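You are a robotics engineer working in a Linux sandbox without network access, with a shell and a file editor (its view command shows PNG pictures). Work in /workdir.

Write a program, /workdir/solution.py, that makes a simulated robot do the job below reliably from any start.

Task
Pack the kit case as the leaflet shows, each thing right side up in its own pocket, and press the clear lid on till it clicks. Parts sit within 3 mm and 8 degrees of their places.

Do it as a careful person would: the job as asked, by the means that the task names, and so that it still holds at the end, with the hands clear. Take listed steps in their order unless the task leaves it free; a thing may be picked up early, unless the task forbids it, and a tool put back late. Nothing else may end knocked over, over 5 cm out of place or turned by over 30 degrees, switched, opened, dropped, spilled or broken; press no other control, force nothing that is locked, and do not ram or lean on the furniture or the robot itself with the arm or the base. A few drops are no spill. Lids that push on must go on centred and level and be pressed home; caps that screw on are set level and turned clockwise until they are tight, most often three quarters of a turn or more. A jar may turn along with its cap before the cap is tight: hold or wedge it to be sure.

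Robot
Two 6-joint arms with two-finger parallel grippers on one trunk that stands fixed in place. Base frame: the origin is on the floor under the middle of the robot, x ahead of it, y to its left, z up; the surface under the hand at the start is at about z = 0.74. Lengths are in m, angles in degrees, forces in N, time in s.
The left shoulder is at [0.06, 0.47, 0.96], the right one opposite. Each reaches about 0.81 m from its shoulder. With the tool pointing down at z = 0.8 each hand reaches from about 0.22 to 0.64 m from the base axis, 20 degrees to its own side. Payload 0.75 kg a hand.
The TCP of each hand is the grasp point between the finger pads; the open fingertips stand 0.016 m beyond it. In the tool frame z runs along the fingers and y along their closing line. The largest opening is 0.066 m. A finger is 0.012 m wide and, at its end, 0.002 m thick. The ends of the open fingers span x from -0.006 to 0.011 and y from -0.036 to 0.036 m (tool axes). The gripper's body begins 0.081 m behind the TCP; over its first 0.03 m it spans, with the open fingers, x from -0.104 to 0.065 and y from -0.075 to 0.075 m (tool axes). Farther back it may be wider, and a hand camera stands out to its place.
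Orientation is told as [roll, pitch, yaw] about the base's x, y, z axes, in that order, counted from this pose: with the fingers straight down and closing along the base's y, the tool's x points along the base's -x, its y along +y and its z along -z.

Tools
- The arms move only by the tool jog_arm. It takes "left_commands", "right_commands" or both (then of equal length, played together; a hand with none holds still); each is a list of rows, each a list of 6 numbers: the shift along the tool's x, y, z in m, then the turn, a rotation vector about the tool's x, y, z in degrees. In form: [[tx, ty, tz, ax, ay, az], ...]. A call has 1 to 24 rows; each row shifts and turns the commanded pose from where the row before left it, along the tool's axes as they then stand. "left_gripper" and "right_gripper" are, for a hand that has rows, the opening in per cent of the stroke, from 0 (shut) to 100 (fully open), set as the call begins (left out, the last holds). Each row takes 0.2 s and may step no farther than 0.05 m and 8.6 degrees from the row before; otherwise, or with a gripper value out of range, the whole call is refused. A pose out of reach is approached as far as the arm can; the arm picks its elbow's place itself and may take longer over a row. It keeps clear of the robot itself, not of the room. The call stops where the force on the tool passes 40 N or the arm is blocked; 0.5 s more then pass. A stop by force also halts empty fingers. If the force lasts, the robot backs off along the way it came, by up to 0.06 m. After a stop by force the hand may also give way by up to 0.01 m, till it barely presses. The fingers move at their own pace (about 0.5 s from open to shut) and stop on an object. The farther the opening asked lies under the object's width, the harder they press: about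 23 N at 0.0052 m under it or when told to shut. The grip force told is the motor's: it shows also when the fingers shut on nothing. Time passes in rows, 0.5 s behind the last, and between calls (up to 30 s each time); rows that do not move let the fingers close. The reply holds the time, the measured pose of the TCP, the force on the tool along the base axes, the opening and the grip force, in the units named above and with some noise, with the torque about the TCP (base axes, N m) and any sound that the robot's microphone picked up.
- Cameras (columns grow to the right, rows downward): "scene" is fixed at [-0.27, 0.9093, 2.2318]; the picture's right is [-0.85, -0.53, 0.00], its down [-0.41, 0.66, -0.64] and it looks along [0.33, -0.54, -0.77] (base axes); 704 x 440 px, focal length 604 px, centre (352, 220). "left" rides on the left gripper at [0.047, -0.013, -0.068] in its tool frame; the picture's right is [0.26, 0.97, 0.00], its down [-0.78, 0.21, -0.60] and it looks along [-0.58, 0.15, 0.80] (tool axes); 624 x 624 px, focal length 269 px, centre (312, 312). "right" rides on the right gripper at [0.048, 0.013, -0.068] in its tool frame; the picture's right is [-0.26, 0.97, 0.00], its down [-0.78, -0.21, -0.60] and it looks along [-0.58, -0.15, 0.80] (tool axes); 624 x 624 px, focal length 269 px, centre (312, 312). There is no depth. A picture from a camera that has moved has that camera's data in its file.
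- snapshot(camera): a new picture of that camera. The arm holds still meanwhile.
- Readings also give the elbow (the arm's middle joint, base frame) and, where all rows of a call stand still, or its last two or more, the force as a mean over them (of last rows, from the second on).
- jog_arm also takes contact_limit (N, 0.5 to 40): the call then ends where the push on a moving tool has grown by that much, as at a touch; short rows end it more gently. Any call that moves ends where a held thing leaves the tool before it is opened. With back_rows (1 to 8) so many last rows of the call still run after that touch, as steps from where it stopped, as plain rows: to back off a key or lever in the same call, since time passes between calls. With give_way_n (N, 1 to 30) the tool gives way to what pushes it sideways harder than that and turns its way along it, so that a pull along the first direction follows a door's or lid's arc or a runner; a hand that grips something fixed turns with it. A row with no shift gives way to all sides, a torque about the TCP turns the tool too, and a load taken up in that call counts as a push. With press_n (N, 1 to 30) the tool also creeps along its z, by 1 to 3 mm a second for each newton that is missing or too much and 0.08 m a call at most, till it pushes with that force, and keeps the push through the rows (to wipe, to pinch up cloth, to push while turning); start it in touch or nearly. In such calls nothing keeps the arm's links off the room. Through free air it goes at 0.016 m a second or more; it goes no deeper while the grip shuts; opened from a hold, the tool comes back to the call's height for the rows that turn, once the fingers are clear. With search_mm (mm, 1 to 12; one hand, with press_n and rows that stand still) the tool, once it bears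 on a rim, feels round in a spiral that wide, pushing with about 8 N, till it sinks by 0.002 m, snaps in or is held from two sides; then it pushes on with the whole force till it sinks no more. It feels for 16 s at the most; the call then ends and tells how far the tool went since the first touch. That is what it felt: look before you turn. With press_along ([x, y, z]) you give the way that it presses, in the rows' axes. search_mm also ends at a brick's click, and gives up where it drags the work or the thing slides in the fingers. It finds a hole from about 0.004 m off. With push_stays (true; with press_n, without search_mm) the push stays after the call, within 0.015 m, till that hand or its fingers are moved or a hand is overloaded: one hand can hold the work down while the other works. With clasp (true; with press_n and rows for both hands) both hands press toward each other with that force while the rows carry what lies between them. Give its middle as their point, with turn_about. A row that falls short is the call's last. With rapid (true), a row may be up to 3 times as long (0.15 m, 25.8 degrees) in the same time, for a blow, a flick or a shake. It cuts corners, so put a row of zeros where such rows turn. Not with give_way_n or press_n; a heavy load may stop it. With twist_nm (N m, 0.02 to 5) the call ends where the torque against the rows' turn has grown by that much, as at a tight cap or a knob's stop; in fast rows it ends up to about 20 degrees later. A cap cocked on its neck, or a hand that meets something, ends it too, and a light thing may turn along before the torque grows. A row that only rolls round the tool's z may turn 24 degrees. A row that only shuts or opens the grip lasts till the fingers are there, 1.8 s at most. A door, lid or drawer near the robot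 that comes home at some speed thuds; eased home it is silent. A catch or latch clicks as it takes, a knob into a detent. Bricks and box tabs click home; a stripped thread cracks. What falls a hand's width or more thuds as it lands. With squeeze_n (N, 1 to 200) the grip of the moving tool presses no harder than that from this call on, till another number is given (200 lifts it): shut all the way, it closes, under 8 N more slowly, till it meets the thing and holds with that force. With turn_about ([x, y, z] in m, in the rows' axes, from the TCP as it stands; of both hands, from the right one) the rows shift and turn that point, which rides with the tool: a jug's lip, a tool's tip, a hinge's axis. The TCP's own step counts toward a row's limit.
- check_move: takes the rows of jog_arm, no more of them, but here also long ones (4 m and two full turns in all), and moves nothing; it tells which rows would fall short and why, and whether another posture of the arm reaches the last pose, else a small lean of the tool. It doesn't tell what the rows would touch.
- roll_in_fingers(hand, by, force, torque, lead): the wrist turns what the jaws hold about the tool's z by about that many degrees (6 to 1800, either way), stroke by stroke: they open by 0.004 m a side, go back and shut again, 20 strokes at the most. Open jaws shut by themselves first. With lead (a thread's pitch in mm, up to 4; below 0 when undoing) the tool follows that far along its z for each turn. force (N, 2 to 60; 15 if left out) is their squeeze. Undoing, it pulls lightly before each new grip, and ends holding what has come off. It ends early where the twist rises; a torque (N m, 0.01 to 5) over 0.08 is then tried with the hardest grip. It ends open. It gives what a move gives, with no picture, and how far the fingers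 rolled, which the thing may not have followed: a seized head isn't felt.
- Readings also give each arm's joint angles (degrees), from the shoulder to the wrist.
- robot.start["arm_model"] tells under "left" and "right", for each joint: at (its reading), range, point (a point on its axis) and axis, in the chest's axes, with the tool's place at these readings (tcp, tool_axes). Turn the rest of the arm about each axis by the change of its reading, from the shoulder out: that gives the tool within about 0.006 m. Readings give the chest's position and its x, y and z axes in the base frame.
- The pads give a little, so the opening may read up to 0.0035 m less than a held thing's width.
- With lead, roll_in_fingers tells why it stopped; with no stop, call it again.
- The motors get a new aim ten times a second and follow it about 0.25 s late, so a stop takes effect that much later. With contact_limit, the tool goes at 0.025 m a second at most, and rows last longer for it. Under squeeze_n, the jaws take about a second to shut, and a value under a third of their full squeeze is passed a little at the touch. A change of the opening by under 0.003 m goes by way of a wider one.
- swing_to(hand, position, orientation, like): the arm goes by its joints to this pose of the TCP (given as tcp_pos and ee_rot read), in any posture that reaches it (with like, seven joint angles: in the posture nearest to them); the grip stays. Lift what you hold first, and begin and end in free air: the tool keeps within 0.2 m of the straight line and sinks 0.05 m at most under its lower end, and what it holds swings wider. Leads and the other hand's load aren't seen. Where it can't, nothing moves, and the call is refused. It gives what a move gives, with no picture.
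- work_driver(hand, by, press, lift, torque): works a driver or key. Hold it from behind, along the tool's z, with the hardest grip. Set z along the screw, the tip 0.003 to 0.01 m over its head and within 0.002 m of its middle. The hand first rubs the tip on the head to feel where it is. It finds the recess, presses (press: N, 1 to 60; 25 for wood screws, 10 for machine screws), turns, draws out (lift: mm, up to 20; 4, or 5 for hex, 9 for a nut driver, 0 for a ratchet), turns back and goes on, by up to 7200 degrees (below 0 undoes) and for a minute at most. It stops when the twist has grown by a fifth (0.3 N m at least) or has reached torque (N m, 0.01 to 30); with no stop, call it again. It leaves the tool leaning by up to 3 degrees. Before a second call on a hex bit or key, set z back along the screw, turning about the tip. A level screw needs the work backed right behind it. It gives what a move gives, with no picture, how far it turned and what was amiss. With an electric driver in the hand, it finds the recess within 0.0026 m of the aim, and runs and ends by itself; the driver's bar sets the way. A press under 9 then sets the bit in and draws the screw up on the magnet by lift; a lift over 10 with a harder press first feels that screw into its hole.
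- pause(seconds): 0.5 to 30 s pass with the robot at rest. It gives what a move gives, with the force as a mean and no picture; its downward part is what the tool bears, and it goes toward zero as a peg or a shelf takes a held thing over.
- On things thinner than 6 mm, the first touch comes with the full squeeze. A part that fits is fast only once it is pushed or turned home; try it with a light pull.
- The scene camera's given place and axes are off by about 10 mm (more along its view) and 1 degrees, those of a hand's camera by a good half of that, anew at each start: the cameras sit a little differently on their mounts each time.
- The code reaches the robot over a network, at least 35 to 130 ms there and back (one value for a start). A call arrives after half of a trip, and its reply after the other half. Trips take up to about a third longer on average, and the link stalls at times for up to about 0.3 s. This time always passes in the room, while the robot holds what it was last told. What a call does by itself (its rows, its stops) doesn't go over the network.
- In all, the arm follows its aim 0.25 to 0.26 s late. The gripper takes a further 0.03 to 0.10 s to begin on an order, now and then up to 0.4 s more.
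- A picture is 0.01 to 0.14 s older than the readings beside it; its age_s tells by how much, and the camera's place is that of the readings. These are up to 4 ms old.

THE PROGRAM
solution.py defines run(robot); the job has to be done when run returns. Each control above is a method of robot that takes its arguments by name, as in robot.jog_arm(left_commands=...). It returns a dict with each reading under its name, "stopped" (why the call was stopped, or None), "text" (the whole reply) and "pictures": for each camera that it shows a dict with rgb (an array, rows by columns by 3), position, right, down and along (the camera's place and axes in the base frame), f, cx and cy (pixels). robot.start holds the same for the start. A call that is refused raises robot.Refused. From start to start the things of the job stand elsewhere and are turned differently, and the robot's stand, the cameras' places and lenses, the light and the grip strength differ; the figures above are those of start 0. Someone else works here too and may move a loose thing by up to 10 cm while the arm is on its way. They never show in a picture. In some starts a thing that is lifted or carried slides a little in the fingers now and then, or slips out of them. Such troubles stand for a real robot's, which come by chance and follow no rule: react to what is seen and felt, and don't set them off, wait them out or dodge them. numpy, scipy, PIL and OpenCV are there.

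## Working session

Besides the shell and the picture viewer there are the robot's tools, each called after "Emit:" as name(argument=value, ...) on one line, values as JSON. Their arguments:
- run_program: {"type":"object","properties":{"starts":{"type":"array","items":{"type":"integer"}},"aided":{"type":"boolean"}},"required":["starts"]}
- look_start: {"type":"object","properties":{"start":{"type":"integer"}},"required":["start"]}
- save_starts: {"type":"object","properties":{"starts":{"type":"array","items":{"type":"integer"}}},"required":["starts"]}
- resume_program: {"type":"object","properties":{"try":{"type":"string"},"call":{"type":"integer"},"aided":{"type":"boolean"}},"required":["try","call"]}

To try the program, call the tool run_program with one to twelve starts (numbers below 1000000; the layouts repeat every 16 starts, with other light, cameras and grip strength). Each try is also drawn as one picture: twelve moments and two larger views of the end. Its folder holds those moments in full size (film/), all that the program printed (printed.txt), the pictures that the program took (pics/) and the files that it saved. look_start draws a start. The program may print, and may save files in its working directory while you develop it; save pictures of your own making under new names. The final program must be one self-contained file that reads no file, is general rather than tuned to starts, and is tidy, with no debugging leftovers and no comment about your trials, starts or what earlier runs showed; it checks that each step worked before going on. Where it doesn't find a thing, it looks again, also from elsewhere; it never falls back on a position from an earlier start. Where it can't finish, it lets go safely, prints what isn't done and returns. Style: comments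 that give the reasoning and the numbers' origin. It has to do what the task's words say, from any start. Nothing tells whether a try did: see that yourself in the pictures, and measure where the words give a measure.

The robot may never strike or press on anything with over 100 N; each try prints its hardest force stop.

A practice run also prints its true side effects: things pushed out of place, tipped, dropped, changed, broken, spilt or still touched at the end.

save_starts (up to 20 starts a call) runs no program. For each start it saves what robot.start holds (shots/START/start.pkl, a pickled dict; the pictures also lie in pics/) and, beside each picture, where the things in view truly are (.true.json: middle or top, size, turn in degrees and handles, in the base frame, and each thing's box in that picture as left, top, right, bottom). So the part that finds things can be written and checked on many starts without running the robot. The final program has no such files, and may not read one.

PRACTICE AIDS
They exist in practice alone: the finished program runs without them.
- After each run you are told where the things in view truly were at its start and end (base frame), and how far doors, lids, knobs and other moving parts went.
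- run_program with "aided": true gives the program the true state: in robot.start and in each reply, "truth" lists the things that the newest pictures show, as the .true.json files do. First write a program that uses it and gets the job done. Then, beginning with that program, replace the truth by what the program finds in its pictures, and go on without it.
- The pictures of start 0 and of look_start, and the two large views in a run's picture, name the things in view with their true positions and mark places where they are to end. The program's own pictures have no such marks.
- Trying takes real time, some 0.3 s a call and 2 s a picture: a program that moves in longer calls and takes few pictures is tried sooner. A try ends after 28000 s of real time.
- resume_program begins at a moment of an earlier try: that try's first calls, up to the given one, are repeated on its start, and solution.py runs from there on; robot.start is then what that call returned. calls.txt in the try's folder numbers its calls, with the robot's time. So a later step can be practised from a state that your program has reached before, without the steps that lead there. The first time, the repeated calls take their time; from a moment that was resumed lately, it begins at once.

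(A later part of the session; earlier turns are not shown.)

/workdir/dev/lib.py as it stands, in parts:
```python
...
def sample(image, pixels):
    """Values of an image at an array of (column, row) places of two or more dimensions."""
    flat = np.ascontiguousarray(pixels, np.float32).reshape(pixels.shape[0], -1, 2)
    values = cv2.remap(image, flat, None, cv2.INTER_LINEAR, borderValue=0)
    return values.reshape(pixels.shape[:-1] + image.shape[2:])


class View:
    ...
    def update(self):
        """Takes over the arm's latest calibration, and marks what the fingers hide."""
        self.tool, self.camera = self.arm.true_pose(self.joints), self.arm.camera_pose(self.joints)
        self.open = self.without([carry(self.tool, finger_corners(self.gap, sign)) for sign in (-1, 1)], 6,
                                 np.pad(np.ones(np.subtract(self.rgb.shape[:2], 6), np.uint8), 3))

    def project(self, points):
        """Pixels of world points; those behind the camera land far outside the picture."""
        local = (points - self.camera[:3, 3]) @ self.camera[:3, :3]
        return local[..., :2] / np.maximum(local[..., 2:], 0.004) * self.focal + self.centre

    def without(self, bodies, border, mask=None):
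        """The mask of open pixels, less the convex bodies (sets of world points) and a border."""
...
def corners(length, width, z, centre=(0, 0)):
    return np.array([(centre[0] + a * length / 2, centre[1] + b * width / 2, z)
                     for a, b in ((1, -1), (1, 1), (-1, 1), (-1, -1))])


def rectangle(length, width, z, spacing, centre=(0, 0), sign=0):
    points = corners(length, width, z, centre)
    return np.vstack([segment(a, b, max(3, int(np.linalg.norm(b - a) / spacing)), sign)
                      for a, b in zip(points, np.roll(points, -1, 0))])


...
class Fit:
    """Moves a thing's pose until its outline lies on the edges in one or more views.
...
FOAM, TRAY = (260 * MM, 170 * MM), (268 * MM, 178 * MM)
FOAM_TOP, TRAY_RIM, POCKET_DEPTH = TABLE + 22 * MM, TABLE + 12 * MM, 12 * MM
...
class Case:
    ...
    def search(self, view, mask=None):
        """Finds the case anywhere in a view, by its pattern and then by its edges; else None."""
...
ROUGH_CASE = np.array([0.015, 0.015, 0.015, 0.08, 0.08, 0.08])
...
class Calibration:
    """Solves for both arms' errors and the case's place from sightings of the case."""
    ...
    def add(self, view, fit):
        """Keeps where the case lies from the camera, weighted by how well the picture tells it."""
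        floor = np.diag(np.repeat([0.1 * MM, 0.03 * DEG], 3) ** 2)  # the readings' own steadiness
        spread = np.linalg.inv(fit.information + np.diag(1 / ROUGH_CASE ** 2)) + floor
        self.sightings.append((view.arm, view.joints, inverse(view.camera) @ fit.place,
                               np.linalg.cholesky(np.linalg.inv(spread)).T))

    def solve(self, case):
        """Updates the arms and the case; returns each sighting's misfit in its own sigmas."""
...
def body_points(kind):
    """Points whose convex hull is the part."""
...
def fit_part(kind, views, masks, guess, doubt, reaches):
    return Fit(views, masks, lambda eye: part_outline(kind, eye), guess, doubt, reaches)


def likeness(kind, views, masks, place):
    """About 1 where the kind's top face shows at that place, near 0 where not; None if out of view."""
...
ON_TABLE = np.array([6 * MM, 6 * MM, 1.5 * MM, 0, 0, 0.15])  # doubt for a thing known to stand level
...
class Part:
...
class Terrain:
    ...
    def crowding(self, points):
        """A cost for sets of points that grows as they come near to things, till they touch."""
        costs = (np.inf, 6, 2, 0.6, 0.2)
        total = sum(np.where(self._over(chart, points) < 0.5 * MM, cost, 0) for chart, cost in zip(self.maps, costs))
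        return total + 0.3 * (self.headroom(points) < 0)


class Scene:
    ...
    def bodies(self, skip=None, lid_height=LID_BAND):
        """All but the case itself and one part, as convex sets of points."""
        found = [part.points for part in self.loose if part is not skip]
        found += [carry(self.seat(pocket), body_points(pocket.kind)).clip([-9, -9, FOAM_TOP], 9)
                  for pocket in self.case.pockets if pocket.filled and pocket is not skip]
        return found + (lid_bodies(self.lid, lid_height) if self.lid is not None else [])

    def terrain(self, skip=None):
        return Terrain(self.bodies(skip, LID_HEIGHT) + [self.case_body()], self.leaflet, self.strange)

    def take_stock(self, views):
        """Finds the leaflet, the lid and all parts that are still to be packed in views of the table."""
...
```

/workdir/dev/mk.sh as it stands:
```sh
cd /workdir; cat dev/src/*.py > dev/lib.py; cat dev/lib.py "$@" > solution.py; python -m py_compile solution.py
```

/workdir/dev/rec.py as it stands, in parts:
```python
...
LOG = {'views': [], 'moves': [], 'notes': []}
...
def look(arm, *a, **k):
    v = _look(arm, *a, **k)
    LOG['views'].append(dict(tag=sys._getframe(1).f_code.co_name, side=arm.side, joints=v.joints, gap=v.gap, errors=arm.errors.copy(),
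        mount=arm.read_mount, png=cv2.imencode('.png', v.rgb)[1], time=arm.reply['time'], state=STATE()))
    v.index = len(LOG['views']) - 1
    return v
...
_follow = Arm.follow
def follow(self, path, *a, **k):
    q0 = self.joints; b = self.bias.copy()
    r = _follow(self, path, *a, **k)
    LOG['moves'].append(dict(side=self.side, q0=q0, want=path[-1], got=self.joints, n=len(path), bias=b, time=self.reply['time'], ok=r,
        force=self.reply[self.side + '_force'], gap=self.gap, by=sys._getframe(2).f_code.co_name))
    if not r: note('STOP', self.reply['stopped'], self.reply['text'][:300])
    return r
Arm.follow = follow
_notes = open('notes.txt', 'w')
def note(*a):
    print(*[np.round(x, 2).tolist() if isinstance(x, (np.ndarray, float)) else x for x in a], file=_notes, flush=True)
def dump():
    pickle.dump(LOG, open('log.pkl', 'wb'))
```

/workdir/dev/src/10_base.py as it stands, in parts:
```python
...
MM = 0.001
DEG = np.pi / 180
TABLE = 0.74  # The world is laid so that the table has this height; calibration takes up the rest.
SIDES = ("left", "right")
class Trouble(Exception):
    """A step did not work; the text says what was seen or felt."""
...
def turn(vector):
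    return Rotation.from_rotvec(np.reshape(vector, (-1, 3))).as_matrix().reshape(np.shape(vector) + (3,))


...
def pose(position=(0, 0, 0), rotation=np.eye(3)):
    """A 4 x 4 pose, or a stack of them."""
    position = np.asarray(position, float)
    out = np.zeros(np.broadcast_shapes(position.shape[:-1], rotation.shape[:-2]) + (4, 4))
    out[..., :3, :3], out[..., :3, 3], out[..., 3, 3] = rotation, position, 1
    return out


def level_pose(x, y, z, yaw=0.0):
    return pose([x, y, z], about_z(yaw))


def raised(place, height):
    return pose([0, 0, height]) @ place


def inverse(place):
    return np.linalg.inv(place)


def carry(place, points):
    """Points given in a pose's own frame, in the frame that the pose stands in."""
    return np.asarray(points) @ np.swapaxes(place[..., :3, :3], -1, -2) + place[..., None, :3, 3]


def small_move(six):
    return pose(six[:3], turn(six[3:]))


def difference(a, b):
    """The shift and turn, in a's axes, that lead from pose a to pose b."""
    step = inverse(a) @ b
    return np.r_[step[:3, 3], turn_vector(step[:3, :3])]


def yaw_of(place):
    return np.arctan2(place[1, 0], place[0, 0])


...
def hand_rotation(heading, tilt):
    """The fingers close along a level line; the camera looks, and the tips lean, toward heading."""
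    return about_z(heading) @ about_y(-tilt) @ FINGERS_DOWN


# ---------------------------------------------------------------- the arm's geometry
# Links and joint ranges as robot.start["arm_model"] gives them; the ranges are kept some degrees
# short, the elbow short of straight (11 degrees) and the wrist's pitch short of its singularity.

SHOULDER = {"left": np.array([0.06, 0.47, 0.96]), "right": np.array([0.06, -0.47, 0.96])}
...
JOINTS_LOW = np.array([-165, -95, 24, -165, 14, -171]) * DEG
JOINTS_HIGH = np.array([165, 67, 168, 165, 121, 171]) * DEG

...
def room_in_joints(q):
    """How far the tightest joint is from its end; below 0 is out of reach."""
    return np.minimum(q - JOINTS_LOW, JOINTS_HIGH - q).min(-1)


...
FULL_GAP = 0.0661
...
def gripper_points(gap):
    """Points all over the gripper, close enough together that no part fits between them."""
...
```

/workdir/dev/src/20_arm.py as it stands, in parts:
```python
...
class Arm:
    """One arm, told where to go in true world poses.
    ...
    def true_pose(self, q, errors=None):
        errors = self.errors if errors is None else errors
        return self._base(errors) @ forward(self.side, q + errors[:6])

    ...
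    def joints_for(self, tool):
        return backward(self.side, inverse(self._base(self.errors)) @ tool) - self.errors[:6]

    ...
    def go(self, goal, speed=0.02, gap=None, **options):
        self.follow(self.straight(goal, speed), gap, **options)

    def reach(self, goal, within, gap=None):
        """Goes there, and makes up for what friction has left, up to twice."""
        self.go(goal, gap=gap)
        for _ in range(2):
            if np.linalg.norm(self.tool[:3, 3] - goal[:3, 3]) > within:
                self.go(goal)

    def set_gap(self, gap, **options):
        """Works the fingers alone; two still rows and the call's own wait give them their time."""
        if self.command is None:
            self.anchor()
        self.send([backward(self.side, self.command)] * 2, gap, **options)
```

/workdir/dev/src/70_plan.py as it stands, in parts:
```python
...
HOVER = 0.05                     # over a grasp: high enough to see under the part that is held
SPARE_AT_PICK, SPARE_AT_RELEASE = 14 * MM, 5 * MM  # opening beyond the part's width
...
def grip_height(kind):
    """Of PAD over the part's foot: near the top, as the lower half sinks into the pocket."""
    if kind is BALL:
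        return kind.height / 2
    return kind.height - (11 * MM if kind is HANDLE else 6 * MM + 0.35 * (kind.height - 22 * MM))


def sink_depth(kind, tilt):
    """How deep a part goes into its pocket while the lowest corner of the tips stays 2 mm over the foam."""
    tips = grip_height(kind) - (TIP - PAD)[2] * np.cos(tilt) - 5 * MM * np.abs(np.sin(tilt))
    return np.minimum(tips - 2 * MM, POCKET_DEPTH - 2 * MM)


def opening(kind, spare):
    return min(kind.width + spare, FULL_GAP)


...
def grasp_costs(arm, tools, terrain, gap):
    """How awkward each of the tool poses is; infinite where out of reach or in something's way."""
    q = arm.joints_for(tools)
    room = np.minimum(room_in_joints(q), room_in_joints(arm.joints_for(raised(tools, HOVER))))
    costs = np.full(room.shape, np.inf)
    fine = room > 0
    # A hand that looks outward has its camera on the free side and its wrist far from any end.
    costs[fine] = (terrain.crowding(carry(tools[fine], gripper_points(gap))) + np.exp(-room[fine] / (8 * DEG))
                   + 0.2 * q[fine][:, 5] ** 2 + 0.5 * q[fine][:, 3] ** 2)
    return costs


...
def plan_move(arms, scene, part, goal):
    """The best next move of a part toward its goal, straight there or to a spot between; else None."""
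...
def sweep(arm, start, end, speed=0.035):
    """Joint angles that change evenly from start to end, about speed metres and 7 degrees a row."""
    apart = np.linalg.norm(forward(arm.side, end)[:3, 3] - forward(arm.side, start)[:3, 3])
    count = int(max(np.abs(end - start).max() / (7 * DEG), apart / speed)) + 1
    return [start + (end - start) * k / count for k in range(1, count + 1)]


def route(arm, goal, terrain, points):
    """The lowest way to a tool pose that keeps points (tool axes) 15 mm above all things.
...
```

```bash
cd /workdir && python - <<'E'
p='dev/src/10_base.py';s=open(p).read()
s=s.replace("JOINTS_HIGH = np.array([165, 67, 168,","JOINTS_HIGH = np.array([165, 69.2, 168,").replace("the ranges are kept some degrees\n# short,","the ranges are kept a little\n# short,")
open(p,'w').write(s)
p='dev/src/70_plan.py';s=open(p).read()
s=s.replace("""    costs[fine] = (terrain.crowding(carry(tools[fine], gripper_points(gap))) + np.exp(-room[fine] / (8 * DEG))
                   + 0.2 * q[fine][:, 5] ** 2 + 0.5 * q[fine][:, 3] ** 2)""","""    costs[fine] = (terrain.crowding(carry(tools[fine], gripper_points(gap))) + 3 / (1 + room[fine] / (2 * DEG)) ** 1.5
                   + 0.2 * q[fine][:, 5] ** 2 + 0.5 * q[fine][:, 3] ** 2)""")
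open(p,'w').write(s)
E
cat > dev/src/80_robot.py <<'E'


# ---------------------------------------------------------------- getting to know the scene

# Tool places (x, y, heading, tilt; degrees) for the left arm, mirrored for the right one. From
# SURVEY_HEIGHT their views overlap and cover all of the table that the arms reach.
SURVEY = ((0.30, 0.10, -60, -8), (0.44, 0.08, -10, 0), (0.58, 0.16, -15, 18), (0.58, 0.32, -10, 0),
          (0.58, 0.52, 20, 0), (0.32, 0.30, 0, -10), (0.36, 0.52, 10, -10))
SURVEY_HEIGHT = 0.94
FIRST_LOOKS = ((0.42, 0.12, -45, 0), (0.36, 0.02, -45, 0), (0.32, 0.08, -20, 10), (0.42, 0.2, -80, 5), (0.3, 0.2, -30, 10))
REST = (0.30, 0.52, 0, 0)
COARSE = (9, 7, 5, 4, 3, 2, 2)  # search widths (pixels) for an edge fit from a rough guess


def mirrored(arm, place, height):
    x, y, heading, tilt = place
    sign = 1 if arm.side == "left" else -1
    return pose([x, sign * y, height], hand_rotation(sign * heading * DEG, tilt * DEG))


def calibration_postures(arm, case, view, count):
    """Postures far apart from one another that all show the case well, clear of things behind it."""
    draw, tries = np.random.default_rng(0).uniform, 3000
    centre = case.place[:3, 3]
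    spots = np.c_[centre[:2] + draw(-0.25, 0.25, (tries, 2)), draw(0.87, 1.03, tries)]
    out = spots - SHOULDER[arm.side]
    headings = np.arctan2(out[:, 1], out[:, 0]) + draw(-110, 110, tries) * DEG
    rolls = turn(np.outer(draw(-25, 25, tries) * DEG, [1, 0, 0]))
    tools = pose(spots, hand_rotation(headings, draw(-30, 25, tries) * DEG) @ rolls)
    joints, cameras = arm.joints_for(tools), tools @ inverse(view.tool) @ view.camera
    local = carry(inverse(cameras), carry(case.place, case.outline()[::6, :3]))
    shown = sample(view.open, local[..., :2] / np.maximum(local[..., 2:], 0.004) * view.focal + view.centre) > 0
    body, far_edge = carry(tools, gripper_points(FULL_GAP)[::5]), carry(case.place, corners(*TRAY, 0))[:, 0].max()
    good = np.flatnonzero((room_in_joints(joints) > 8 * DEG) & (shown.mean(1) > 0.8)
                          & (body[..., 2].min(1) > TABLE + 0.11) & (body[..., 0].max(1) < far_edge + 0.05))
    sight = cameras[good, :3, 3] - centre
    good = good[np.argsort((sight ** 2).sum(1) / sight[:, 2])[:max(60, len(good) // 2)]]  # near and steep
    chosen = [arm.joints]
    for _ in range(min(count, len(good))):
        apart = np.linalg.norm((joints[good, None] - np.array(chosen)) * [3, 2, 2, 2, 2, 1], axis=2).min(1)
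        chosen.append(joints[good[apart.argmax()]])
    return chosen[1:]


class Bench:
    """Both arms, and what they know of the table. One arm works while the other rests aside."""

    def __init__(self, robot):
        self.arms = {side: Arm(robot, side) for side in SIDES}
        self.scene = Scene()
        self.working = None

    def travel(self, arm, goal, load=(), gap=None, skip=None):
        """Takes the arm, with load (points in tool axes), to a tool pose over all things."""
        if self.working is not arm:
            self.rest()
        self.working = arm
        points = np.vstack([gripper_points(FULL_GAP if gap is None else gap), np.reshape(load, (-1, 3))])
        arm.follow(route(arm, goal, self.scene.terrain(skip), points), None if len(load) else gap)

    def rest(self):
        if self.working is not None:
            self.travel(self.working, mirrored(self.working, REST, 1.02), gap=FULL_GAP)
            self.working = None

    def calibrate(self):
        """Shows each arm the case from many postures, then the table; returns views of the table."""
        case, calibration, views = self.scene.case, Calibration(self.arms), []

        def swing(arm, q):
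            arm.follow(sweep(arm, arm.joints, q))

        def sight(arm):
            view = look(arm)
            fit = None if case.place is None else case.fit(view, case.place, ROUGH_CASE, COARSE)
            if fit is None or fit.share < 0.6 or fit.hits < 80:
                fit = case.search(view)
            if fit is not None:
                case.place = fit.place if case.place is None else case.place
                calibration.add(view, fit)
                misfits = calibration.solve(case)
                note(arm.side, view.index, fit.hits, fit.share, 'misfit', misfits[-1], misfits.max())  # dev
                view.update()
                return view

        left = self.arms["left"]
        swing(left, left.joints_for(mirrored(left, REST, 1.02)))
        for arm in (self.arms["right"], left):
            for place in FIRST_LOOKS:
                swing(arm, arm.joints_for(mirrored(arm, place, 1.0)))
                view = sight(arm)
                if view:
                    break
            else:
                raise Trouble(f"the {arm.side} hand does not find the case")
            own, postures = [view], calibration_postures(arm, case, view, 10)
            while postures:
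                swing(arm, postures.pop(np.argmin([np.abs(q - arm.joints).max() for q in postures])))
                own.append(sight(arm))
            own = [view for view in own if view]
            around = carry(case.place, rectangle(0.33, 0.24, TABLE - FOAM_TOP, 5 * MM)[:, :3])
            pixels = [view.project(around)[None] for view in own]
            arm.mat_colour = np.median(np.vstack([sample(view.rgb, at)[sample(view.open, at) > 0]
                                                  for view, at in zip(own, pixels)]), 0)
            views += own[::3]
            for place in SURVEY:
                swing(arm, arm.joints_for(mirrored(arm, place, SURVEY_HEIGHT)))
                views.append(look(arm))
                fit = case.fit(views[-1], case.place, ROUGH_CASE / 5, (4, 3, 2, 2))
                if fit.hits > 150 and fit.share > 0.6:
                    calibration.add(views[-1], fit)
            misfits = calibration.solve(case)
            note('misfits', misfits)  # dev
            swing(arm, arm.joints_for(mirrored(arm, REST, 1.02)))
        for view in views:
            view.update()
        return views

    def survey(self):
        """Looks over the whole table anew."""
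        views = []
        for arm in sorted(self.arms.values(), key=lambda arm: arm is not self.working):
            for place in SURVEY:
                self.travel(arm, mirrored(arm, place, SURVEY_HEIGHT), gap=FULL_GAP)
                views.append(look(arm))
        self.scene.take_stock(views)
E
cat > dev/src/90_job.py <<'E'


# ---------------------------------------------------------------- handling the parts

CLOSE = (14, 10, 7, 5, 3, 2, 2)  # search widths (pixels) close up, where 1 mm is some 3 pixels


class Hold:
    """A part in an arm's fingers; grip is its pose in the tool's frame."""

    def __init__(self, arm, kind, grip):
        self.arm, self.kind, self.grip = arm, kind, grip

    @property
    def place(self):
        return self.arm.tool @ self.grip

    @property
    def points(self):
        return carry(self.grip, body_points(self.kind))

    def tool_at(self, place):
        return place @ inverse(self.grip)

    def measure(self, view, doubt, reaches=CLOSE):
        fit = fit_part(self.kind, [view], [view.open], view.tool @ self.grip, doubt, reaches)
        d = difference(view.tool @ self.grip, fit.place)  # dev
        note('   hand', view.index, fit.hits, fit.share, d[:3] / MM, d[3:] / DEG)  # dev
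        return inverse(view.tool) @ fit.place, fit


class Packer(Bench):
    def sight(self, part, views):
        """Corrects a loose part's place from close views of it."""
        masks = [view.without(self.scene.bodies(part), 2) for view in views]
        fit = fit_part(part.kind, views, masks, part.place, ON_TABLE * [1, 1, 0.3, 1, 1, not part.kind.round], CLOSE)
        like = likeness(part.kind, views[-1:], [views[-1].open], fit.place)
        d = difference(part.place, fit.place)  # dev
        note('   sight', views[-1].index, fit.hits, fit.share, like, d[:3] / MM, d[3:] / DEG)  # dev
        if fit.share < 0.25:
            raise Trouble(f"the {part.kind.name} is not where it was")
        part.place = fit.place

    def take(self, move, part):
        arm, kind, gap = move.arm, part.kind, opening(part.kind, SPARE_AT_PICK)
        over = kind.height - grip_height(kind) + 22 * MM
        self.travel(arm, raised(part.place @ move.take @ move.grasp, over), gap=FULL_GAP)
        views = [look(arm)]
        self.sight(part, views)
        arm.reach(part.place @ move.take @ move.grasp, 2 * MM, gap)
        views.append(look(arm))
        self.sight(part, views)
        arm.set_gap(0)
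        note('   gap', arm.gap / MM, kind.width / MM)  # dev
        if abs(arm.gap + 1.5 * MM - kind.width) > 4 * MM:
            raise Trouble(f"the fingers did not get the {kind.name}")
        # Closing squares the part up between the pads, but leaves its height and its place along them.
        squared = arm.tool @ inverse(move.grasp)
        off = difference(squared, part.place @ level_pose(0, 0, 0, yaw_of(move.take)))
        note('   off', off[:3] / MM, off[3:] / DEG)  # dev
        hold = Hold(arm, kind, inverse(move.grasp) @ small_move(off * [1, 0, 1, 0, 1, 0]))
        hold.grip, _ = hold.measure(look(arm), [0.7 * MM, MM, 0.5 * MM, 0.5 * DEG, 0.5 * DEG, DEG * (not kind.round)])
        self.scene.loose.remove(part)
        return hold

    def set_down(self, move, hold):
        arm, goal = move.arm, move.spot @ move.leave
        self.travel(arm, hold.tool_at(raised(goal, 0.02)), hold.points, hold.kind.width)
        hold.measure(look(arm), [2 * MM, MM, 2 * MM, 0.5 * DEG, 3 * DEG, DEG * (not hold.kind.round)])
        arm.go(hold.tool_at(raised(goal, -MM)), 0.008, free=False)
        for _ in range(2):
            if hold.place[2, 3] > TABLE + MM:
                arm.go(raised(arm.tool, TABLE - 2 * MM - hold.place[2, 3]), free=False)
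        note('   down', (hold.place[2, 3] - TABLE) / MM)  # dev
        self.scene.loose.append(Part(hold.kind, level_pose(*hold.place[:2, 3], TABLE, yaw_of(hold.place))))
        arm.set_gap(opening(hold.kind, SPARE_AT_PICK))
        arm.go(raised(arm.tool, 0.035))

    def sight_case(self, views, hold):
        case, outline = self.scene.case, self.scene.case.outline()
        masks = [view.without(self.scene.bodies() + [carry(view.tool, hold.points)], 3) for view in views]
        fit = Fit(views, masks, lambda eye: outline, case.place,
                  [3 * MM, 3 * MM, MM, 0.3 * DEG, 0.3 * DEG, DEG], COARSE)
        d = difference(case.place, fit.place)  # dev
        note('   case', views[-1].index, fit.hits, fit.share, d[:3] / MM, d[3:] / DEG)  # dev
        if fit.share < 0.3:
            raise Trouble("the case is not where it was")
        case.place = level_pose(*fit.place[:2, 3], FOAM_TOP, yaw_of(fit.place))
        return fit.place

    def line_up(self, hold, mouth):
        """Sets the wrist so that the shoulder alone, sinking, takes the foot through the mouth.

        The wrist's short lever places the part to 0.2 mm; shoulder and elbow come to rest 1 to
        3 mm off. On an arc of one joint it does not matter where that joint comes to rest.
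        Returns the joint angles at the mouth.
        """
        arm = hold.arm
        joints = [1, 3, 4] if hold.kind.round else [1, 3, 4, 5]

        def at_mouth():
            q = arm.joints

            def miss(values):
                q[joints] = values
                return (difference(mouth, arm.true_pose(q) @ hold.grip)[[0, 1, 2, 5]] * [1, 1, 1, 0.1])[:len(joints)] / MM

            miss(least_squares(miss, q[joints], method="lm").x)
            return q

        levers = np.array([0, 0, 0, 0.17, 0.2, hold.kind.length / 2])
        for _ in range(6):
            change = at_mouth() - arm.joints
            note('   line', change * levers / MM, (hold.place[2, 3] - mouth[2, 3]) / MM)  # dev
            off = np.abs(change) * levers > 0.17 * MM
            if not off.any():
                break
            arm.follow([arm.joints + change * off])
        return at_mouth()

    def insert(self, move, hold, pocket):
        arm, kind = move.arm, hold.kind

        def mouth_in(case):
            return case @ pocket.place @ move.leave

        def height():
            return difference(mouth, hold.place)[2]

        loose = [2 * MM, MM, 2 * MM, 0.5 * DEG, 3 * DEG, DEG * (not kind.round)]
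        self.travel(arm, hold.tool_at(raised(mouth_in(self.scene.case.place), 0.04)), hold.points, kind.width)
        views = [look(arm)]
        hold.measure(views[-1], loose)
        mouth = mouth_in(self.sight_case(views, hold))
        arm.go(hold.tool_at(raised(mouth, 5 * MM)))
        for _ in range(3):
            if abs(height() - 5 * MM) > 2.5 * MM or np.linalg.norm(difference(mouth, hold.place)[:2]) > 3 * MM:
                arm.go(hold.tool_at(raised(mouth, 5 * MM)))
        views.append(look(arm))
        hold.measure(views[-1], loose)
        first = mouth  # dev
        mouth = mouth_in(self.sight_case(views, hold))
        note('   mouth moved', difference(first, mouth)[:3] / MM)  # dev
        radius = np.linalg.norm((mouth[:3, 3] - SHOULDER[arm.side])[:2])
        shoulder = np.array([0, 1, 0, 0, 0, 0]) / radius  # turn of the shoulder for a metre down
        for attempt, shift in enumerate([(0, 0), (1, 0), (-1, 0), (0, 1), (0, -1), (2, 0), (-2, 0), (1, 1), (1, -1), (-1, 1), (-1, -1)]):
            self.line_up(hold, mouth @ pose([shift[0] * MM, shift[1] * MM, 0]))
            for extra in (4 * MM, 7 * MM):
                if height() > -2.5 * MM:
                    drop = shoulder * (height() + extra)
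                    arm.follow([arm.joints + drop * share for share in (0.4, 0.7, 1)], free=False)
                    note('   sink', shift, difference(mouth, hold.place)[:3] / MM, arm.reply[arm.side + '_force'])  # dev
            if height() < -2.5 * MM:
                break
            hold.measure(look(arm), loose)  # dev
            for _ in range(3):
                if height() < 2 * MM:
                    arm.follow([arm.joints - shoulder * (4 * MM - height())])
        else:
            raise Trouble(f"the {kind.name} does not go into its pocket")
        note('   ATTEMPT', kind.name, round(move.tilt / DEG), attempt, shift)  # dev
        arm.go(hold.tool_at(raised(mouth, -sink_depth(kind, move.tilt))), 0.004, free=False)
        note('   deep', difference(mouth, hold.place)[:3] / MM)  # dev
        hold.measure(look(arm), loose)
        arm.set_gap(opening(kind, SPARE_AT_RELEASE))
        pocket.filled = True
        arm.go(raised(arm.tool, HOVER))
        view = look(arm)
        seat = raised(mouth, -POCKET_DEPTH)
        fit = fit_part(kind, [view], [view.without(self.scene.bodies(pocket), 2)], seat,
                       [2 * MM, 2 * MM, 5 * MM, 5 * DEG, 5 * DEG, 2 * DEG * (not kind.round)], CLOSE)
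        d = difference(seat, fit.place)  # dev
        note('   check', view.index, fit.hits, fit.share, d[:3] / MM, d[3:] / DEG)  # dev

    def fill(self, pocket):
        while not pocket.filled:
            plans = [(plan_move(list(self.arms.values()), self.scene, part, self.scene.seat(pocket)), part)
                     for part in self.scene.loose if part.kind is pocket.kind]
            plans = [plan for plan in plans if plan[0]]
            if not plans:
                raise Trouble(f"no {pocket.kind.name} is in reach")
            move, part = min(plans, key=lambda plan: plan[0].cost)
            note(part.kind.name, move.arm.side, 'tilt', round(move.tilt / DEG), 'cost', move.cost, 'relay' * (move.spot is not None), part.place[:2, 3] / MM, 't', move.arm.reply['time'])  # dev
            hold = self.take(move, part)
            if move.spot is None:
                self.insert(move, hold, pocket)
            else:
                self.set_down(move, hold)
E
cat > dev/e8.py <<'E'

def run(robot):
    global STATE
    try:
        p = Packer(robot); sc = p.scene
        def STATE():
            f = sys._getframe(2); d = dict(case=sc.case.place, filled=[k.filled for k in sc.case.pockets], loose=[(k.kind.name, k.place) for k in sc.loose], lid=sc.lid)
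            L = f.f_locals
            if 'hold' in L: d['hold'] = (L['hold'].kind.name, L['hold'].grip)
            if 'part' in L: d['part'] = (L['part'].kind.name, L['part'].place)
            if 'mouth' in L: d['mouth'] = L['mouth']
            return d
        LOG['truth'] = robot.start.get('truth')
        sc.take_stock(p.calibrate())
        LOG['errors'] = {s: a.errors for s, a in p.arms.items()}; LOG['case'] = sc.case.place; LOG['mat'] = {s: a.mat_colour for s, a in p.arms.items()}
        LOG['leaflet'] = sc.leaflet
        for pocket in sc.case.pockets:
            try: p.fill(pocket)
            except Trouble as t:
                note('TROUBLE', t); print(t); break
        else: p.rest()
    except Exception: note(traceback.format_exc()); print('exception')
    dump()
E
python - <<'E'
p='/workdir/dev/rec.py';s=open(p).read()
s=s.replace("    r = _follow(self, path, *a, **k)\n","    r = True\n    try: _follow(self, path, *a, **k)\n    except Trouble: note('STOP', self.reply['stopped'], self.reply['text'][:300]); raise\n")
s=s.replace("    if not r: note('STOP', self.reply['stopped'], self.reply['text'][:300])\n    return r\n","")
s=s.replace("np.round(x, 2).tolist() if isinstance(x, (np.ndarray, float)) else x","'[' + ' '.join('%.1f' % v for v in x.ravel()) + ']' if isinstance(x, np.ndarray) else '%.2f' % x if isinstance(x, (float, np.floating)) else x")
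open(p,'w').write(s)
E
sh dev/mk.sh dev/rec.py dev/e8.py
```

```text
(no output)
```

Emit:
run_program(starts=[33,42])

```text
start 33: the program ran to its end; ended at 675 s after 506 calls; force stops 0; side effects: kc knob1 is still touched; picture: runs/013_start33/film.png
truly, at the start (base frame, m): kit case middle [0.418, 0.03, 0.751], turned -90.0 degrees; red switch box middle [0.337, -0.303, 0.751], turned -178.0 degrees; brown switch box middle [0.368, -0.163, 0.751], turned -28.0 degrees; blue switch box middle [0.273, -0.003, 0.751], turned 125.0 degrees; white controller pack middle [0.318, -0.236, 0.751], turned -102.0 degrees; white controller pack middle [0.311, -0.399, 0.751], turned -1.0 degrees; purple ball middle [0.57, 0.363, 0.757], turned 133.0 degrees; black ball seat middle [0.354, 0.264, 0.751], turned 111.0 degrees; cable tin middle [0.565, -0.076, 0.752], turned -94.0 degrees; tenting leg middle [0.475, 0.363, 0.757], turned 48.0 degrees; tenting leg middle [0.456, 0.277, 0.757], turned 128.0 degrees; tenting leg middle [0.43, 0.21, 0.757], turned -146.0 degrees; tenting leg middle [0.324, 0.193, 0.757], turned -164.0 degrees; brass knob middle [0.256, 0.125, 0.751], turned 36.0 degrees; brass knob middle [0.241, 0.255, 0.751], turned 124.0 degrees; screw vial middle [0.536, 0.199, 0.76], turned 50.0 degrees
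truly, at the end (base frame, m): kit case middle [0.42, 0.03, 0.751], turned -89.0 degrees; red switch box middle [0.479, 0.116, 0.761], turned -90.0 degrees; brown switch box middle [0.48, 0.032, 0.761], turned -90.0 degrees; blue switch box middle [0.481, -0.054, 0.761], turned 91.0 degrees; white controller pack middle [0.421, -0.031, 0.761], turned -89.0 degrees; white controller pack middle [0.421, -0.073, 0.761], turned -90.0 degrees; purple ball middle [0.419, 0.132, 0.767], turned 73.0 degrees; black ball seat middle [0.42, 0.082, 0.761], turned 96.0 degrees; cable tin middle [0.42, 0.025, 0.762], turned -84.0 degrees; tenting leg middle [0.475, 0.363, 0.757], turned 48.0 degrees; tenting leg middle [0.456, 0.277, 0.757], turned 128.0 degrees; tenting leg middle [0.43, 0.21, 0.757], turned -146.0 degrees; brass knob middle [0.36, -0.009, 0.761], turned 7.0 degrees; brass knob middle [0.355, 0.025, 0.785], turned 113.0 degrees; lube pot middle [0.361, -0.076, 0.764], turned 34.0 degrees; clear lid middle [0.621, -0.31, 0.775], turned 171.0 degrees
the knob does not go into its pocket

start 42: the program ran to its end; ended at 368 s after 248 calls; force stops 0; side effects: none; picture: runs/013_start42/film.png
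truly, at the start (base frame, m): kit case middle [0.406, -0.127, 0.751], turned -92.0 degrees; red switch box middle [0.262, -0.181, 0.751], turned -97.0 degrees; brown switch box middle [0.348, -0.564, 0.751], turned -83.0 degrees; blue switch box middle [0.378, -0.383, 0.751], turned 145.0 degrees; white controller pack middle [0.263, -0.348, 0.751], turned -109.0 degrees; white controller pack middle [0.31, -0.452, 0.751], turned -115.0 degrees; purple ball middle [0.37, 0.202, 0.757], turned 137.0 degrees; black ball seat middle [0.479, 0.086, 0.751], turned 26.0 degrees; cable tin middle [0.583, -0.107, 0.752], turned 170.0 degrees; tenting leg middle [0.413, 0.301, 0.757], turned -110.0 degrees; tenting leg middle [0.365, 0.294, 0.757], turned 101.0 degrees; tenting leg middle [0.551, 0.225, 0.757], turned -82.0 degrees; tenting leg middle [0.313, 0.323, 0.757], turned -5.0 degrees; brass knob middle [0.559, 0.183, 0.751], turned 57.0 degrees; brass knob middle [0.316, 0.112, 0.751], turned 160.0 degrees; screw vial middle [0.274, 0.072, 0.76], turned 96.0 degrees
truly, at the end (base frame, m): kit case middle [0.405, -0.126, 0.751], turned -92.0 degrees; red switch box middle [0.468, -0.043, 0.761], turned -92.0 degrees; brown switch box middle [0.465, -0.127, 0.761], turned 88.0 degrees; blue switch box middle [0.463, -0.212, 0.761], turned -91.0 degrees; white controller pack middle [0.263, -0.348, 0.751], turned -109.0 degrees; white controller pack middle [0.399, -0.439, 0.751], turned -118.0 degrees; purple ball middle [0.408, -0.024, 0.767], turned 107.0 degrees; black ball seat middle [0.406, -0.074, 0.761], turned 6.0 degrees; cable tin middle [0.404, -0.133, 0.762], turned -180.0 degrees; tenting leg middle [0.413, 0.301, 0.757], turned -110.0 degrees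; tenting leg middle [0.365, 0.294, 0.757], turned 101.0 degrees; tenting leg middle [0.551, 0.225, 0.757], turned -82.0 degrees; tenting leg middle [0.313, 0.323, 0.757], turned -5.0 degrees; brass knob middle [0.559, 0.183, 0.751], turned 57.0 degrees; brass knob middle [0.316, 0.112, 0.751], turned 160.0 degrees; screw vial middle [0.274, 0.072, 0.76], turned 96.0 degrees
the controller pack is not where it was
```

```bash
cd /workdir; grep -v misfit runs/013_start33/notes.txt | head -230
```

```text
red switch box right tilt -5 cost 5.87 relay [331.6 -304.8] t 63.80
   sight 36 60 0.83 1.00 [-0.5 0.8 -0.0] [0.0 -0.0 0.4]
   sight 37 106 0.74 0.56 [0.0 -0.1 -0.1] [0.0 -0.0 -0.1]
   gap 18.80 20.00
   off [-0.1 0.6 0.2] [0.1 0.0 -0.3]
   hand 38 30 0.73 [0.1 0.7 0.3] [0.1 -0.5 -0.2]
   hand 39 40 0.95 [-0.7 0.4 1.4] [-0.1 1.5 -0.5]
   down 0.89
red switch box left tilt 10 cost 0.63  [271.4 -89.1] t 129.60
   sight 40 72 1.00 1.00 [1.2 -1.0 -0.2] [0.0 0.0 -0.1]
   sight 41 148 0.91 0.80 [-0.2 -0.1 0.0] [-0.0 0.0 -0.1]
   gap 18.80 20.00
   off [0.1 -2.1 -0.9] [-0.2 -0.1 -0.1]
   hand 42 57 0.98 [-0.2 -0.3 0.4] [-0.0 -0.2 -0.9]
   hand 43 56 0.97 [0.1 -0.0 0.1] [-0.1 0.5 0.0]
   case 43 203 0.85 [0.2 -0.1 0.3] [0.1 0.0 0.0]
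   hand 44 53 0.91 [-1.1 -0.3 1.5] [0.1 1.8 0.3]
   case 44 338 0.82 [0.0 -0.1 0.4] [0.2 0.1 -0.0]
   mouth moved [0.0 -0.0 0.1]
   line [0.0 0.0 0.0 -1.1 -2.3 0.2] 3.17
   line [0.0 0.0 0.0 0.3 0.9 0.0] 4.84
   line [0.0 0.0 0.0 0.5 -0.3 -0.2] 4.98
   line [0.0 0.0 0.0 0.5 0.6 -0.3] 6.06
   line [0.0 0.0 0.0 0.2 0.6 0.0] 6.15
   line [0.0 0.0 0.0 0.1 0.3 0.0] 6.26
   sink (0, 0) [-1.2 -1.2 -5.1] [-3.9, 2.3, -2.3]
   ATTEMPT red switch box 10 0 (0, 0)
   deep [-0.7 0.6 -8.6]
   hand 45 42 0.70 [1.3 -0.6 -1.4] [0.0 -1.7 1.4]
   check 46 59 0.94 [1.8 -0.9 2.6] [-1.4 -5.9 -1.4]
brown switch box right tilt -25 cost 2.61  [363.4 -164.1] t 159.70
   sight 47 66 0.92 1.00 [-0.1 -0.0 -0.4] [-0.0 0.0 0.1]
   sight 48 98 0.69 0.77 [0.1 -0.4 -0.0] [-0.0 -0.0 -0.1]
   gap 18.80 20.00
   off [-1.0 0.0 -0.5] [-0.2 0.0 -0.1]
   hand 49 34 0.79 [0.2 0.4 0.4] [-0.0 -0.1 0.1]
   hand 50 40 0.95 [-0.4 0.3 0.9] [-0.1 3.8 -0.9]
   case 50 281 0.80 [-0.3 0.2 0.5] [0.1 0.1 -0.0]
   hand 51 40 0.91 [-1.1 0.6 2.4] [-0.2 2.4 -0.5]
   case 51 506 0.84 [0.1 -0.0 0.7] [0.0 0.1 -0.0]
   mouth moved [0.1 -0.0 0.2]
   line [0.0 0.0 0.0 -0.4 -1.4 -0.1] 5.42
   line [0.0 0.0 0.0 0.1 0.7 0.1] 10.60
   line [0.0 0.0 0.0 0.6 -1.5 -0.1] 5.97
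   line [0.0 0.0 0.0 0.1 1.0 -0.2] 5.71
   line [0.0 0.0 0.0 0.4 -0.6 -0.1] 5.31
   line [0.0 0.0 0.0 -0.9 1.3 0.1] 5.56
   sink (0, 0) [0.9 -1.3 0.0] [-7.9, -7.1, -0.8]
   sink (0, 0) [0.8 0.2 -0.9] [-14.3, -15.6, -0.5]
   hand 52 38 0.90 [-0.5 0.3 1.2] [-0.2 5.2 -1.2]
   line [0.0 0.0 0.0 -0.3 1.0 0.2] 3.37
   line [0.0 0.0 0.0 0.8 -2.3 0.2] 2.32
   line [0.0 0.0 0.0 0.4 -0.2 -0.1] 0.53
   line [0.0 0.0 0.0 -0.3 -0.8 -0.1] 0.17
   line [0.0 0.0 0.0 -0.0 -0.3 -0.0] 0.75
   line [0.0 0.0 0.0 0.0 -0.2 -0.0] 1.15
   sink (1, 0) [1.3 -0.3 -0.2] [-3.3, -1.4, -1.1]
   sink (1, 0) [0.9 -0.0 0.5] [-15.4, -13.4, -0.2]
   hand 53 39 0.93 [-0.5 0.3 1.2] [-0.2 5.0 -1.1]
   line [0.0 0.0 0.0 0.8 -0.1 0.0] 3.39
   line [0.0 0.0 0.0 0.7 0.3 -0.2] 3.18
   line [0.0 0.0 0.0 0.2 -1.4 -0.1] 3.61
   line [0.0 0.0 0.0 -0.5 1.1 -0.0] 5.94
   line [0.0 0.0 0.0 0.3 -0.0 0.0] 3.71
   line [0.0 0.0 0.0 -0.0 -0.1 0.0] 3.92
   sink (-1, 0) [-0.5 -1.1 0.1] [-14.8, -14.7, -0.5]
   sink (-1, 0) [-0.8 -0.6 -1.6] [3.3, 2.5, -2.3]
   hand 54 39 0.93 [0.1 0.5 2.1] [-0.2 3.7 -0.7]
   line [0.0 0.0 0.0 -1.6 0.0 0.1] 3.07
   line [0.0 0.0 0.0 -1.0 -0.2 0.0] 0.73
   line [0.0 0.0 0.0 -0.8 0.7 0.1] 3.11
   line [0.0 0.0 0.0 0.0 0.5 -0.0] 1.27
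   line [0.0 0.0 0.0 0.1 0.1 0.0] 1.56
   sink (0, 1) [0.0 1.6 -0.9] [8.9, 8.4, -2.7]
   sink (0, 1) [0.8 -0.1 -1.2] [-8.4, -8.6, -2.0]
   hand 55 40 0.95 [-0.5 0.3 1.2] [-0.2 5.0 -1.0]
   line [0.0 0.0 0.0 0.9 1.5 0.1] 11.81
   line [0.0 0.0 0.0 -0.1 -0.9 0.1] 11.15
   line [0.0 0.0 0.0 0.1 0.8 0.0] 11.92
   line [0.0 0.0 0.0 -0.1 -0.2 0.1] 12.44
   line [0.0 0.0 0.0 -0.3 1.0 0.2] 17.06
   line [0.0 0.0 0.0 0.1 -0.7 0.1] 16.92
   sink (0, -1) [0.6 -0.5 -2.4] [0.1, 0.7, -2.1]
   sink (0, -1) [0.9 -1.0 -4.5] [-5.0, -3.9, -1.4]
   ATTEMPT brown switch box -25 4 (0, -1)
   deep [-1.3 1.2 -4.6]
   hand 56 37 0.88 [1.1 0.8 2.9] [-0.2 1.6 0.0]
   check 57 54 0.98 [-0.3 -0.1 -2.1] [-1.2 -2.2 0.4]
blue switch box right tilt 5 cost 0.70  [268.1 -4.0] t 262.90
   sight 58 70 0.97 0.87 [0.1 0.1 -0.0] [0.0 -0.0 0.2]
   sight 59 137 0.87 0.03 [-0.0 -0.0 0.2] [0.0 -0.0 0.0]
   gap 18.80 20.00
   off [-1.0 0.5 -0.1] [0.3 0.1 0.1]
   hand 60 53 0.93 [0.4 0.5 0.2] [0.4 -0.5 0.4]
   hand 61 49 0.86 [-0.1 0.1 0.2] [0.1 0.5 -0.1]
   case 61 202 0.81 [-0.4 0.2 0.1] [0.0 -0.0 0.3]
   hand 62 42 0.74 [-0.4 0.4 0.8] [0.1 1.1 -0.3]
   case 62 287 0.73 [0.5 0.4 0.9] [0.4 -0.2 -0.1]
   mouth moved [-0.6 -0.3 1.4]
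   line [0.0 0.0 0.0 -0.4 -0.4 0.1] 2.78
   line [0.0 0.0 0.0 0.0 0.0 0.0] 0.27
   sink (0, 0) [-1.0 1.0 -1.8] [-14.3, -12.9, -2.1]
   sink (0, 0) [-0.8 0.6 -2.3] [-15.2, -15.0, -0.9]
   hand 63 42 0.72 [-0.2 0.6 0.2] [-0.4 0.1 -1.1]
   line [0.0 0.0 0.0 1.1 0.1 0.1] 1.97
   line [0.0 0.0 0.0 0.4 0.2 -0.2] 4.46
   line [0.0 0.0 0.0 0.4 -1.6 -0.1] 1.94
   line [0.0 0.0 0.0 -0.3 -0.9 -0.1] 2.61
   line [0.0 0.0 0.0 -0.3 -0.5 -0.1] 2.69
   line [0.0 0.0 0.0 0.0 0.8 -0.1] 3.14
   sink (1, 0) [-0.5 1.9 -2.0] [7.3, 7.6, -2.4]
   sink (1, 0) [-0.7 1.6 -2.5] [2.2, 3.4, -1.2]
   ATTEMPT blue switch box 5 1 (1, 0)
   deep [1.1 -0.0 -9.6]
   hand 64 55 0.96 [0.0 0.1 0.1] [0.2 -0.1 0.2]
   check 65 67 0.83 [-2.3 0.4 3.2] [-1.6 4.8 -0.5]
cable tin right tilt 15 cost 0.93  [561.0 -77.6] t 307.40
   sight 66 54 0.76 0.92 [-0.0 -0.0 -0.7] [-0.0 0.0 0.0]
   sight 67 104 0.75 0.92 [-0.2 0.1 0.4] [0.0 -0.0 0.0]
   gap 48.40 50.00
   off [-0.4 0.3 1.6] [0.0 0.1 0.1]
   hand 68 35 0.73 [-0.2 0.3 0.2] [-0.1 -0.2 -0.0]
   hand 69 34 0.71 [1.1 -0.2 -0.7] [-0.0 -0.8 -0.0]
   case 69 238 0.89 [-0.5 -0.4 0.4] [0.1 0.1 0.1]
   hand 70 39 0.81 [1.1 -0.1 -0.6] [-0.0 -0.9 0.0]
   case 70 437 0.93 [0.0 0.1 0.5] [-0.3 -0.0 0.0]
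   mouth moved [0.1 -0.1 0.1]
   line [0.0 0.0 0.0 -1.7 -2.7 0.0] 6.41
   line [0.0 0.0 0.0 0.4 0.3 0.0] 7.28
   line [0.0 0.0 0.0 0.5 0.4 0.0] 7.38
   line [0.0 0.0 0.0 0.1 -0.6 0.0] 7.32
   line [0.0 0.0 0.0 0.2 0.1 0.0] 8.50
   line [0.0 0.0 0.0 -0.5 0.2 0.0] 8.62
   sink (0, 0) [-1.3 0.2 -5.9] [2.7, 3.5, -1.8]
   ATTEMPT cable tin 15 0 (0, 0)
   deep [1.9 -0.1 -6.9]
   hand 71 35 0.73 [-0.3 0.1 0.3] [-0.1 0.1 0.0]
   check 72 30 0.75 [2.8 -0.2 0.1] [-1.7 -11.3 0.0]
ball seat left tilt 0 cost 0.16  [350.1 263.5] t 191.50
   sight 73 34 0.85 1.00 [-0.1 -0.0 0.4] [-0.0 -0.0 0.0]
   sight 74 95 0.90 0.98 [0.0 0.1 0.0] [0.0 -0.0 0.0]
   gap 39.80 44.00
   off [-0.3 0.2 0.4] [-0.0 0.0 -0.3]
   hand 75 43 0.84 [-1.5 -0.2 0.0] [-0.0 -0.3 -0.0]
   hand 76 44 0.86 [-0.1 -0.0 0.1] [0.1 0.1 0.0]
   case 76 174 0.75 [-0.8 1.3 0.5] [0.2 0.1 -0.0]
   hand 77 42 0.81 [-0.6 0.1 0.5] [0.4 1.2 -0.0]
   case 77 284 0.72 [0.1 -0.1 0.3] [-0.0 0.1 -0.0]
   mouth moved [0.0 -0.1 -0.3]
   line [0.0 0.0 0.0 0.6 -3.1 0.0] 4.85
   line [0.0 0.0 0.0 0.4 -0.0 0.0] 6.15
   line [0.0 0.0 0.0 0.2 0.9 0.0] 6.01
   line [0.0 0.0 0.0 -0.1 0.0 0.0] 6.04
   sink (0, 0) [-0.6 -0.2 -3.6] [-9.8, 10.9, -0.6]
   ATTEMPT ball seat 0 0 (0, 0)
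   deep [0.4 0.7 -9.3]
   hand 78 39 0.76 [-0.3 -0.1 0.4] [-0.0 0.6 -0.0]
   check 79 27 0.68 [-1.0 -0.3 -4.7] [0.3 -0.1 -0.0]
ball left tilt 0 cost 0.16  [566.2 361.8] t 361.90
   sight 80 41 0.85 1.00 [1.1 0.7 -0.4] [-0.0 0.0 0.0]
   sight 81 84 0.88 1.00 [-0.1 -0.1 0.0] [0.0 -0.0 -0.0]
   gap 32.20 34.00
   off [0.6 0.2 -0.2] [0.1 -0.1 0.1]
   hand 82 29 1.00 [-0.3 -0.3 0.9] [0.0 -0.0 -0.0]
   hand 83 29 1.00 [0.0 -0.3 0.5] [0.0 0.0 0.0]
   case 83 117 0.64 [-0.1 0.5 0.4] [-0.0 -0.1 0.3]
   hand 84 29 0.97 [-0.4 -0.1 1.7] [0.0 -0.2 0.0]
   case 84 206 0.70 [-0.1 0.0 0.7] [0.0 -0.1 -0.0]
   mouth moved [-0.0 0.1 0.2]
   line [0.0 0.0 0.0 -0.7 -2.1 0.0] 4.40
   line [0.0 0.0 0.0 -0.8 -0.6 0.0] 4.77
   line [0.0 0.0 0.0 0.2 0.8 0.0] 5.04
   line [0.0 0.0 0.0 -0.3 0.1 0.0] 4.86
   line [0.0 0.0 0.0 0.4 0.5 0.0] 4.96
   line [0.0 0.0 0.0 0.1 -0.4 0.0] 5.27
   sink (0, 0) [-0.8 -1.0 -4.1] [-8.0, 8.1, -1.2]
   ATTEMPT ball 0 0 (0, 0)
   deep [0.7 -0.0 -9.5]
   hand 85 27 0.90 [-0.3 -0.0 1.6] [0.0 -0.2 -0.0]
   check 86 39 0.81 [-0.9 -0.5 3.1] [0.9 -1.7 0.0]
controller pack right tilt 0 cost 1.06  [312.9 -237.2] t 337.60
   sight 87 65 0.90 0.80 [-0.0 -0.3 -0.3] [-0.0 0.0 -0.2]
   sight 88 115 0.83 0.18 [-0.1 0.0 -0.1] [-0.0 0.0 0.1]
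   gap 24.40 26.00
   off [-1.1 0.2 -0.0] [0.1 0.1 0.0]
   hand 89 36 0.77 [0.8 0.4 -0.5] [-0.1 -0.5 -0.0]
   hand 90 40 0.87 [-0.1 0.2 1.0] [0.0 -0.5 0.2]
   case 90 162 0.84 [0.0 -0.9 0.3] [0.0 0.0 -0.2]
   hand 91 45 0.98 [-0.0 0.2 0.3] [0.2 -0.2 0.2]
   case 91 286 0.87 [0.0 -0.0 0.2] [-0.1 -0.1 -0.0]
   mouth moved [-0.1 -0.0 0.0]
   line [0.0 0.0 0.0 1.2 -2.4 -0.0] 3.47
   line [0.0 0.0 0.0 0.2 1.1 -0.0] 8.38
   line [0.0 0.0 0.0 0.2 -1.8 -0.0] 6.79
   line [0.0 0.0 0.0 0.4 1.3 -0.0] 6.76
   line [0.0 0.0 0.0 0.3 0.5 -0.0] 6.70
   line [0.0 0.0 0.0 -0.9 -0.7 -0.0] 6.98
   sink (0, 0) [0.1 -0.6 -3.0] [4.6, 5.8, -0.5]
   ATTEMPT controller pack 0 0 (0, 0)
   deep [1.3 0.8 -7.0]
   hand 92 43 0.93 [0.2 0.1 0.1] [0.2 -0.5 0.2]
   check 93 69 0.96 [1.5 0.5 -0.9] [-0.3 -1.3 0.2]
controller pack right tilt -5 cost 1.76  [306.0 -400.8] t 417.60
   sight 94 52 1.00 1.00 [0.5 0.2 -0.5] [0.0 0.0 -0.1]
   sight 95 113 0.97 0.32 [0.1 -0.1 0.1] [0.0 -0.0 0.1]
   gap 24.40 26.00
   off [-0.0 -1.4 0.8] [-0.0 0.0 0.3]
   hand 96 38 0.83 [0.1 0.5 0.1] [0.1 -0.8 1.0]
   hand 97 44 0.96 [-0.1 0.1 -0.2] [-0.1 0.1 0.0]
   case 97 130 0.91 [-0.5 0.4 -0.1] [-0.1 -0.2 0.1]
   hand 98 45 0.98 [-0.2 0.1 0.3] [-0.1 0.1 -0.1]
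   case 98 202 0.85 [0.3 0.0 0.6] [0.2 -0.1 -0.1]
   mouth moved [-0.1 -0.3 0.6]
   line [0.0 0.0 0.0 0.5 -3.0 0.0] 5.14
   line [0.0 0.0 0.0 -0.1 1.0 -0.0] 8.51
   line [0.0 0.0 0.0 -0.1 -0.2 -0.0] 8.57
   line [0.0 0.0 0.0 -0.4 0.6 0.0] 7.55
   line [0.0 0.0 0.0 -0.4 0.4 0.0] 7.45
   line [0.0 0.0 0.0 0.5 -0.6 -0.0] 6.75
   sink (0, 0) [-0.5 -0.7 -5.5] [5.5, 5.0, -1.1]
   ATTEMPT controller pack -5 0 (0, 0)
   deep [1.2 1.4 -8.5]
   hand 99 34 0.74 [-0.6 -0.0 0.7] [0.1 0.8 -0.0]
   check 100 52 1.00 [0.3 0.7 -0.7] [-0.1 0.5 -0.2]
lube pot left tilt -15 cost 1.72  [238.2 428.5] t 391.80
   sight 101 40 1.00 0.90 [0.2 0.2 -0.4] [-0.0 0.0 0.0]
   sight 102 76 0.99 0.50 [-0.0 0.1 -0.1] [-0.0 -0.0 -0.0]
   gap 26.40 28.00
   off [1.2 0.3 0.2] [0.1 -0.1 0.0]
   hand 103 20 0.95 [-0.0 -0.4 0.1] [0.0 -0.0 -0.0]
```

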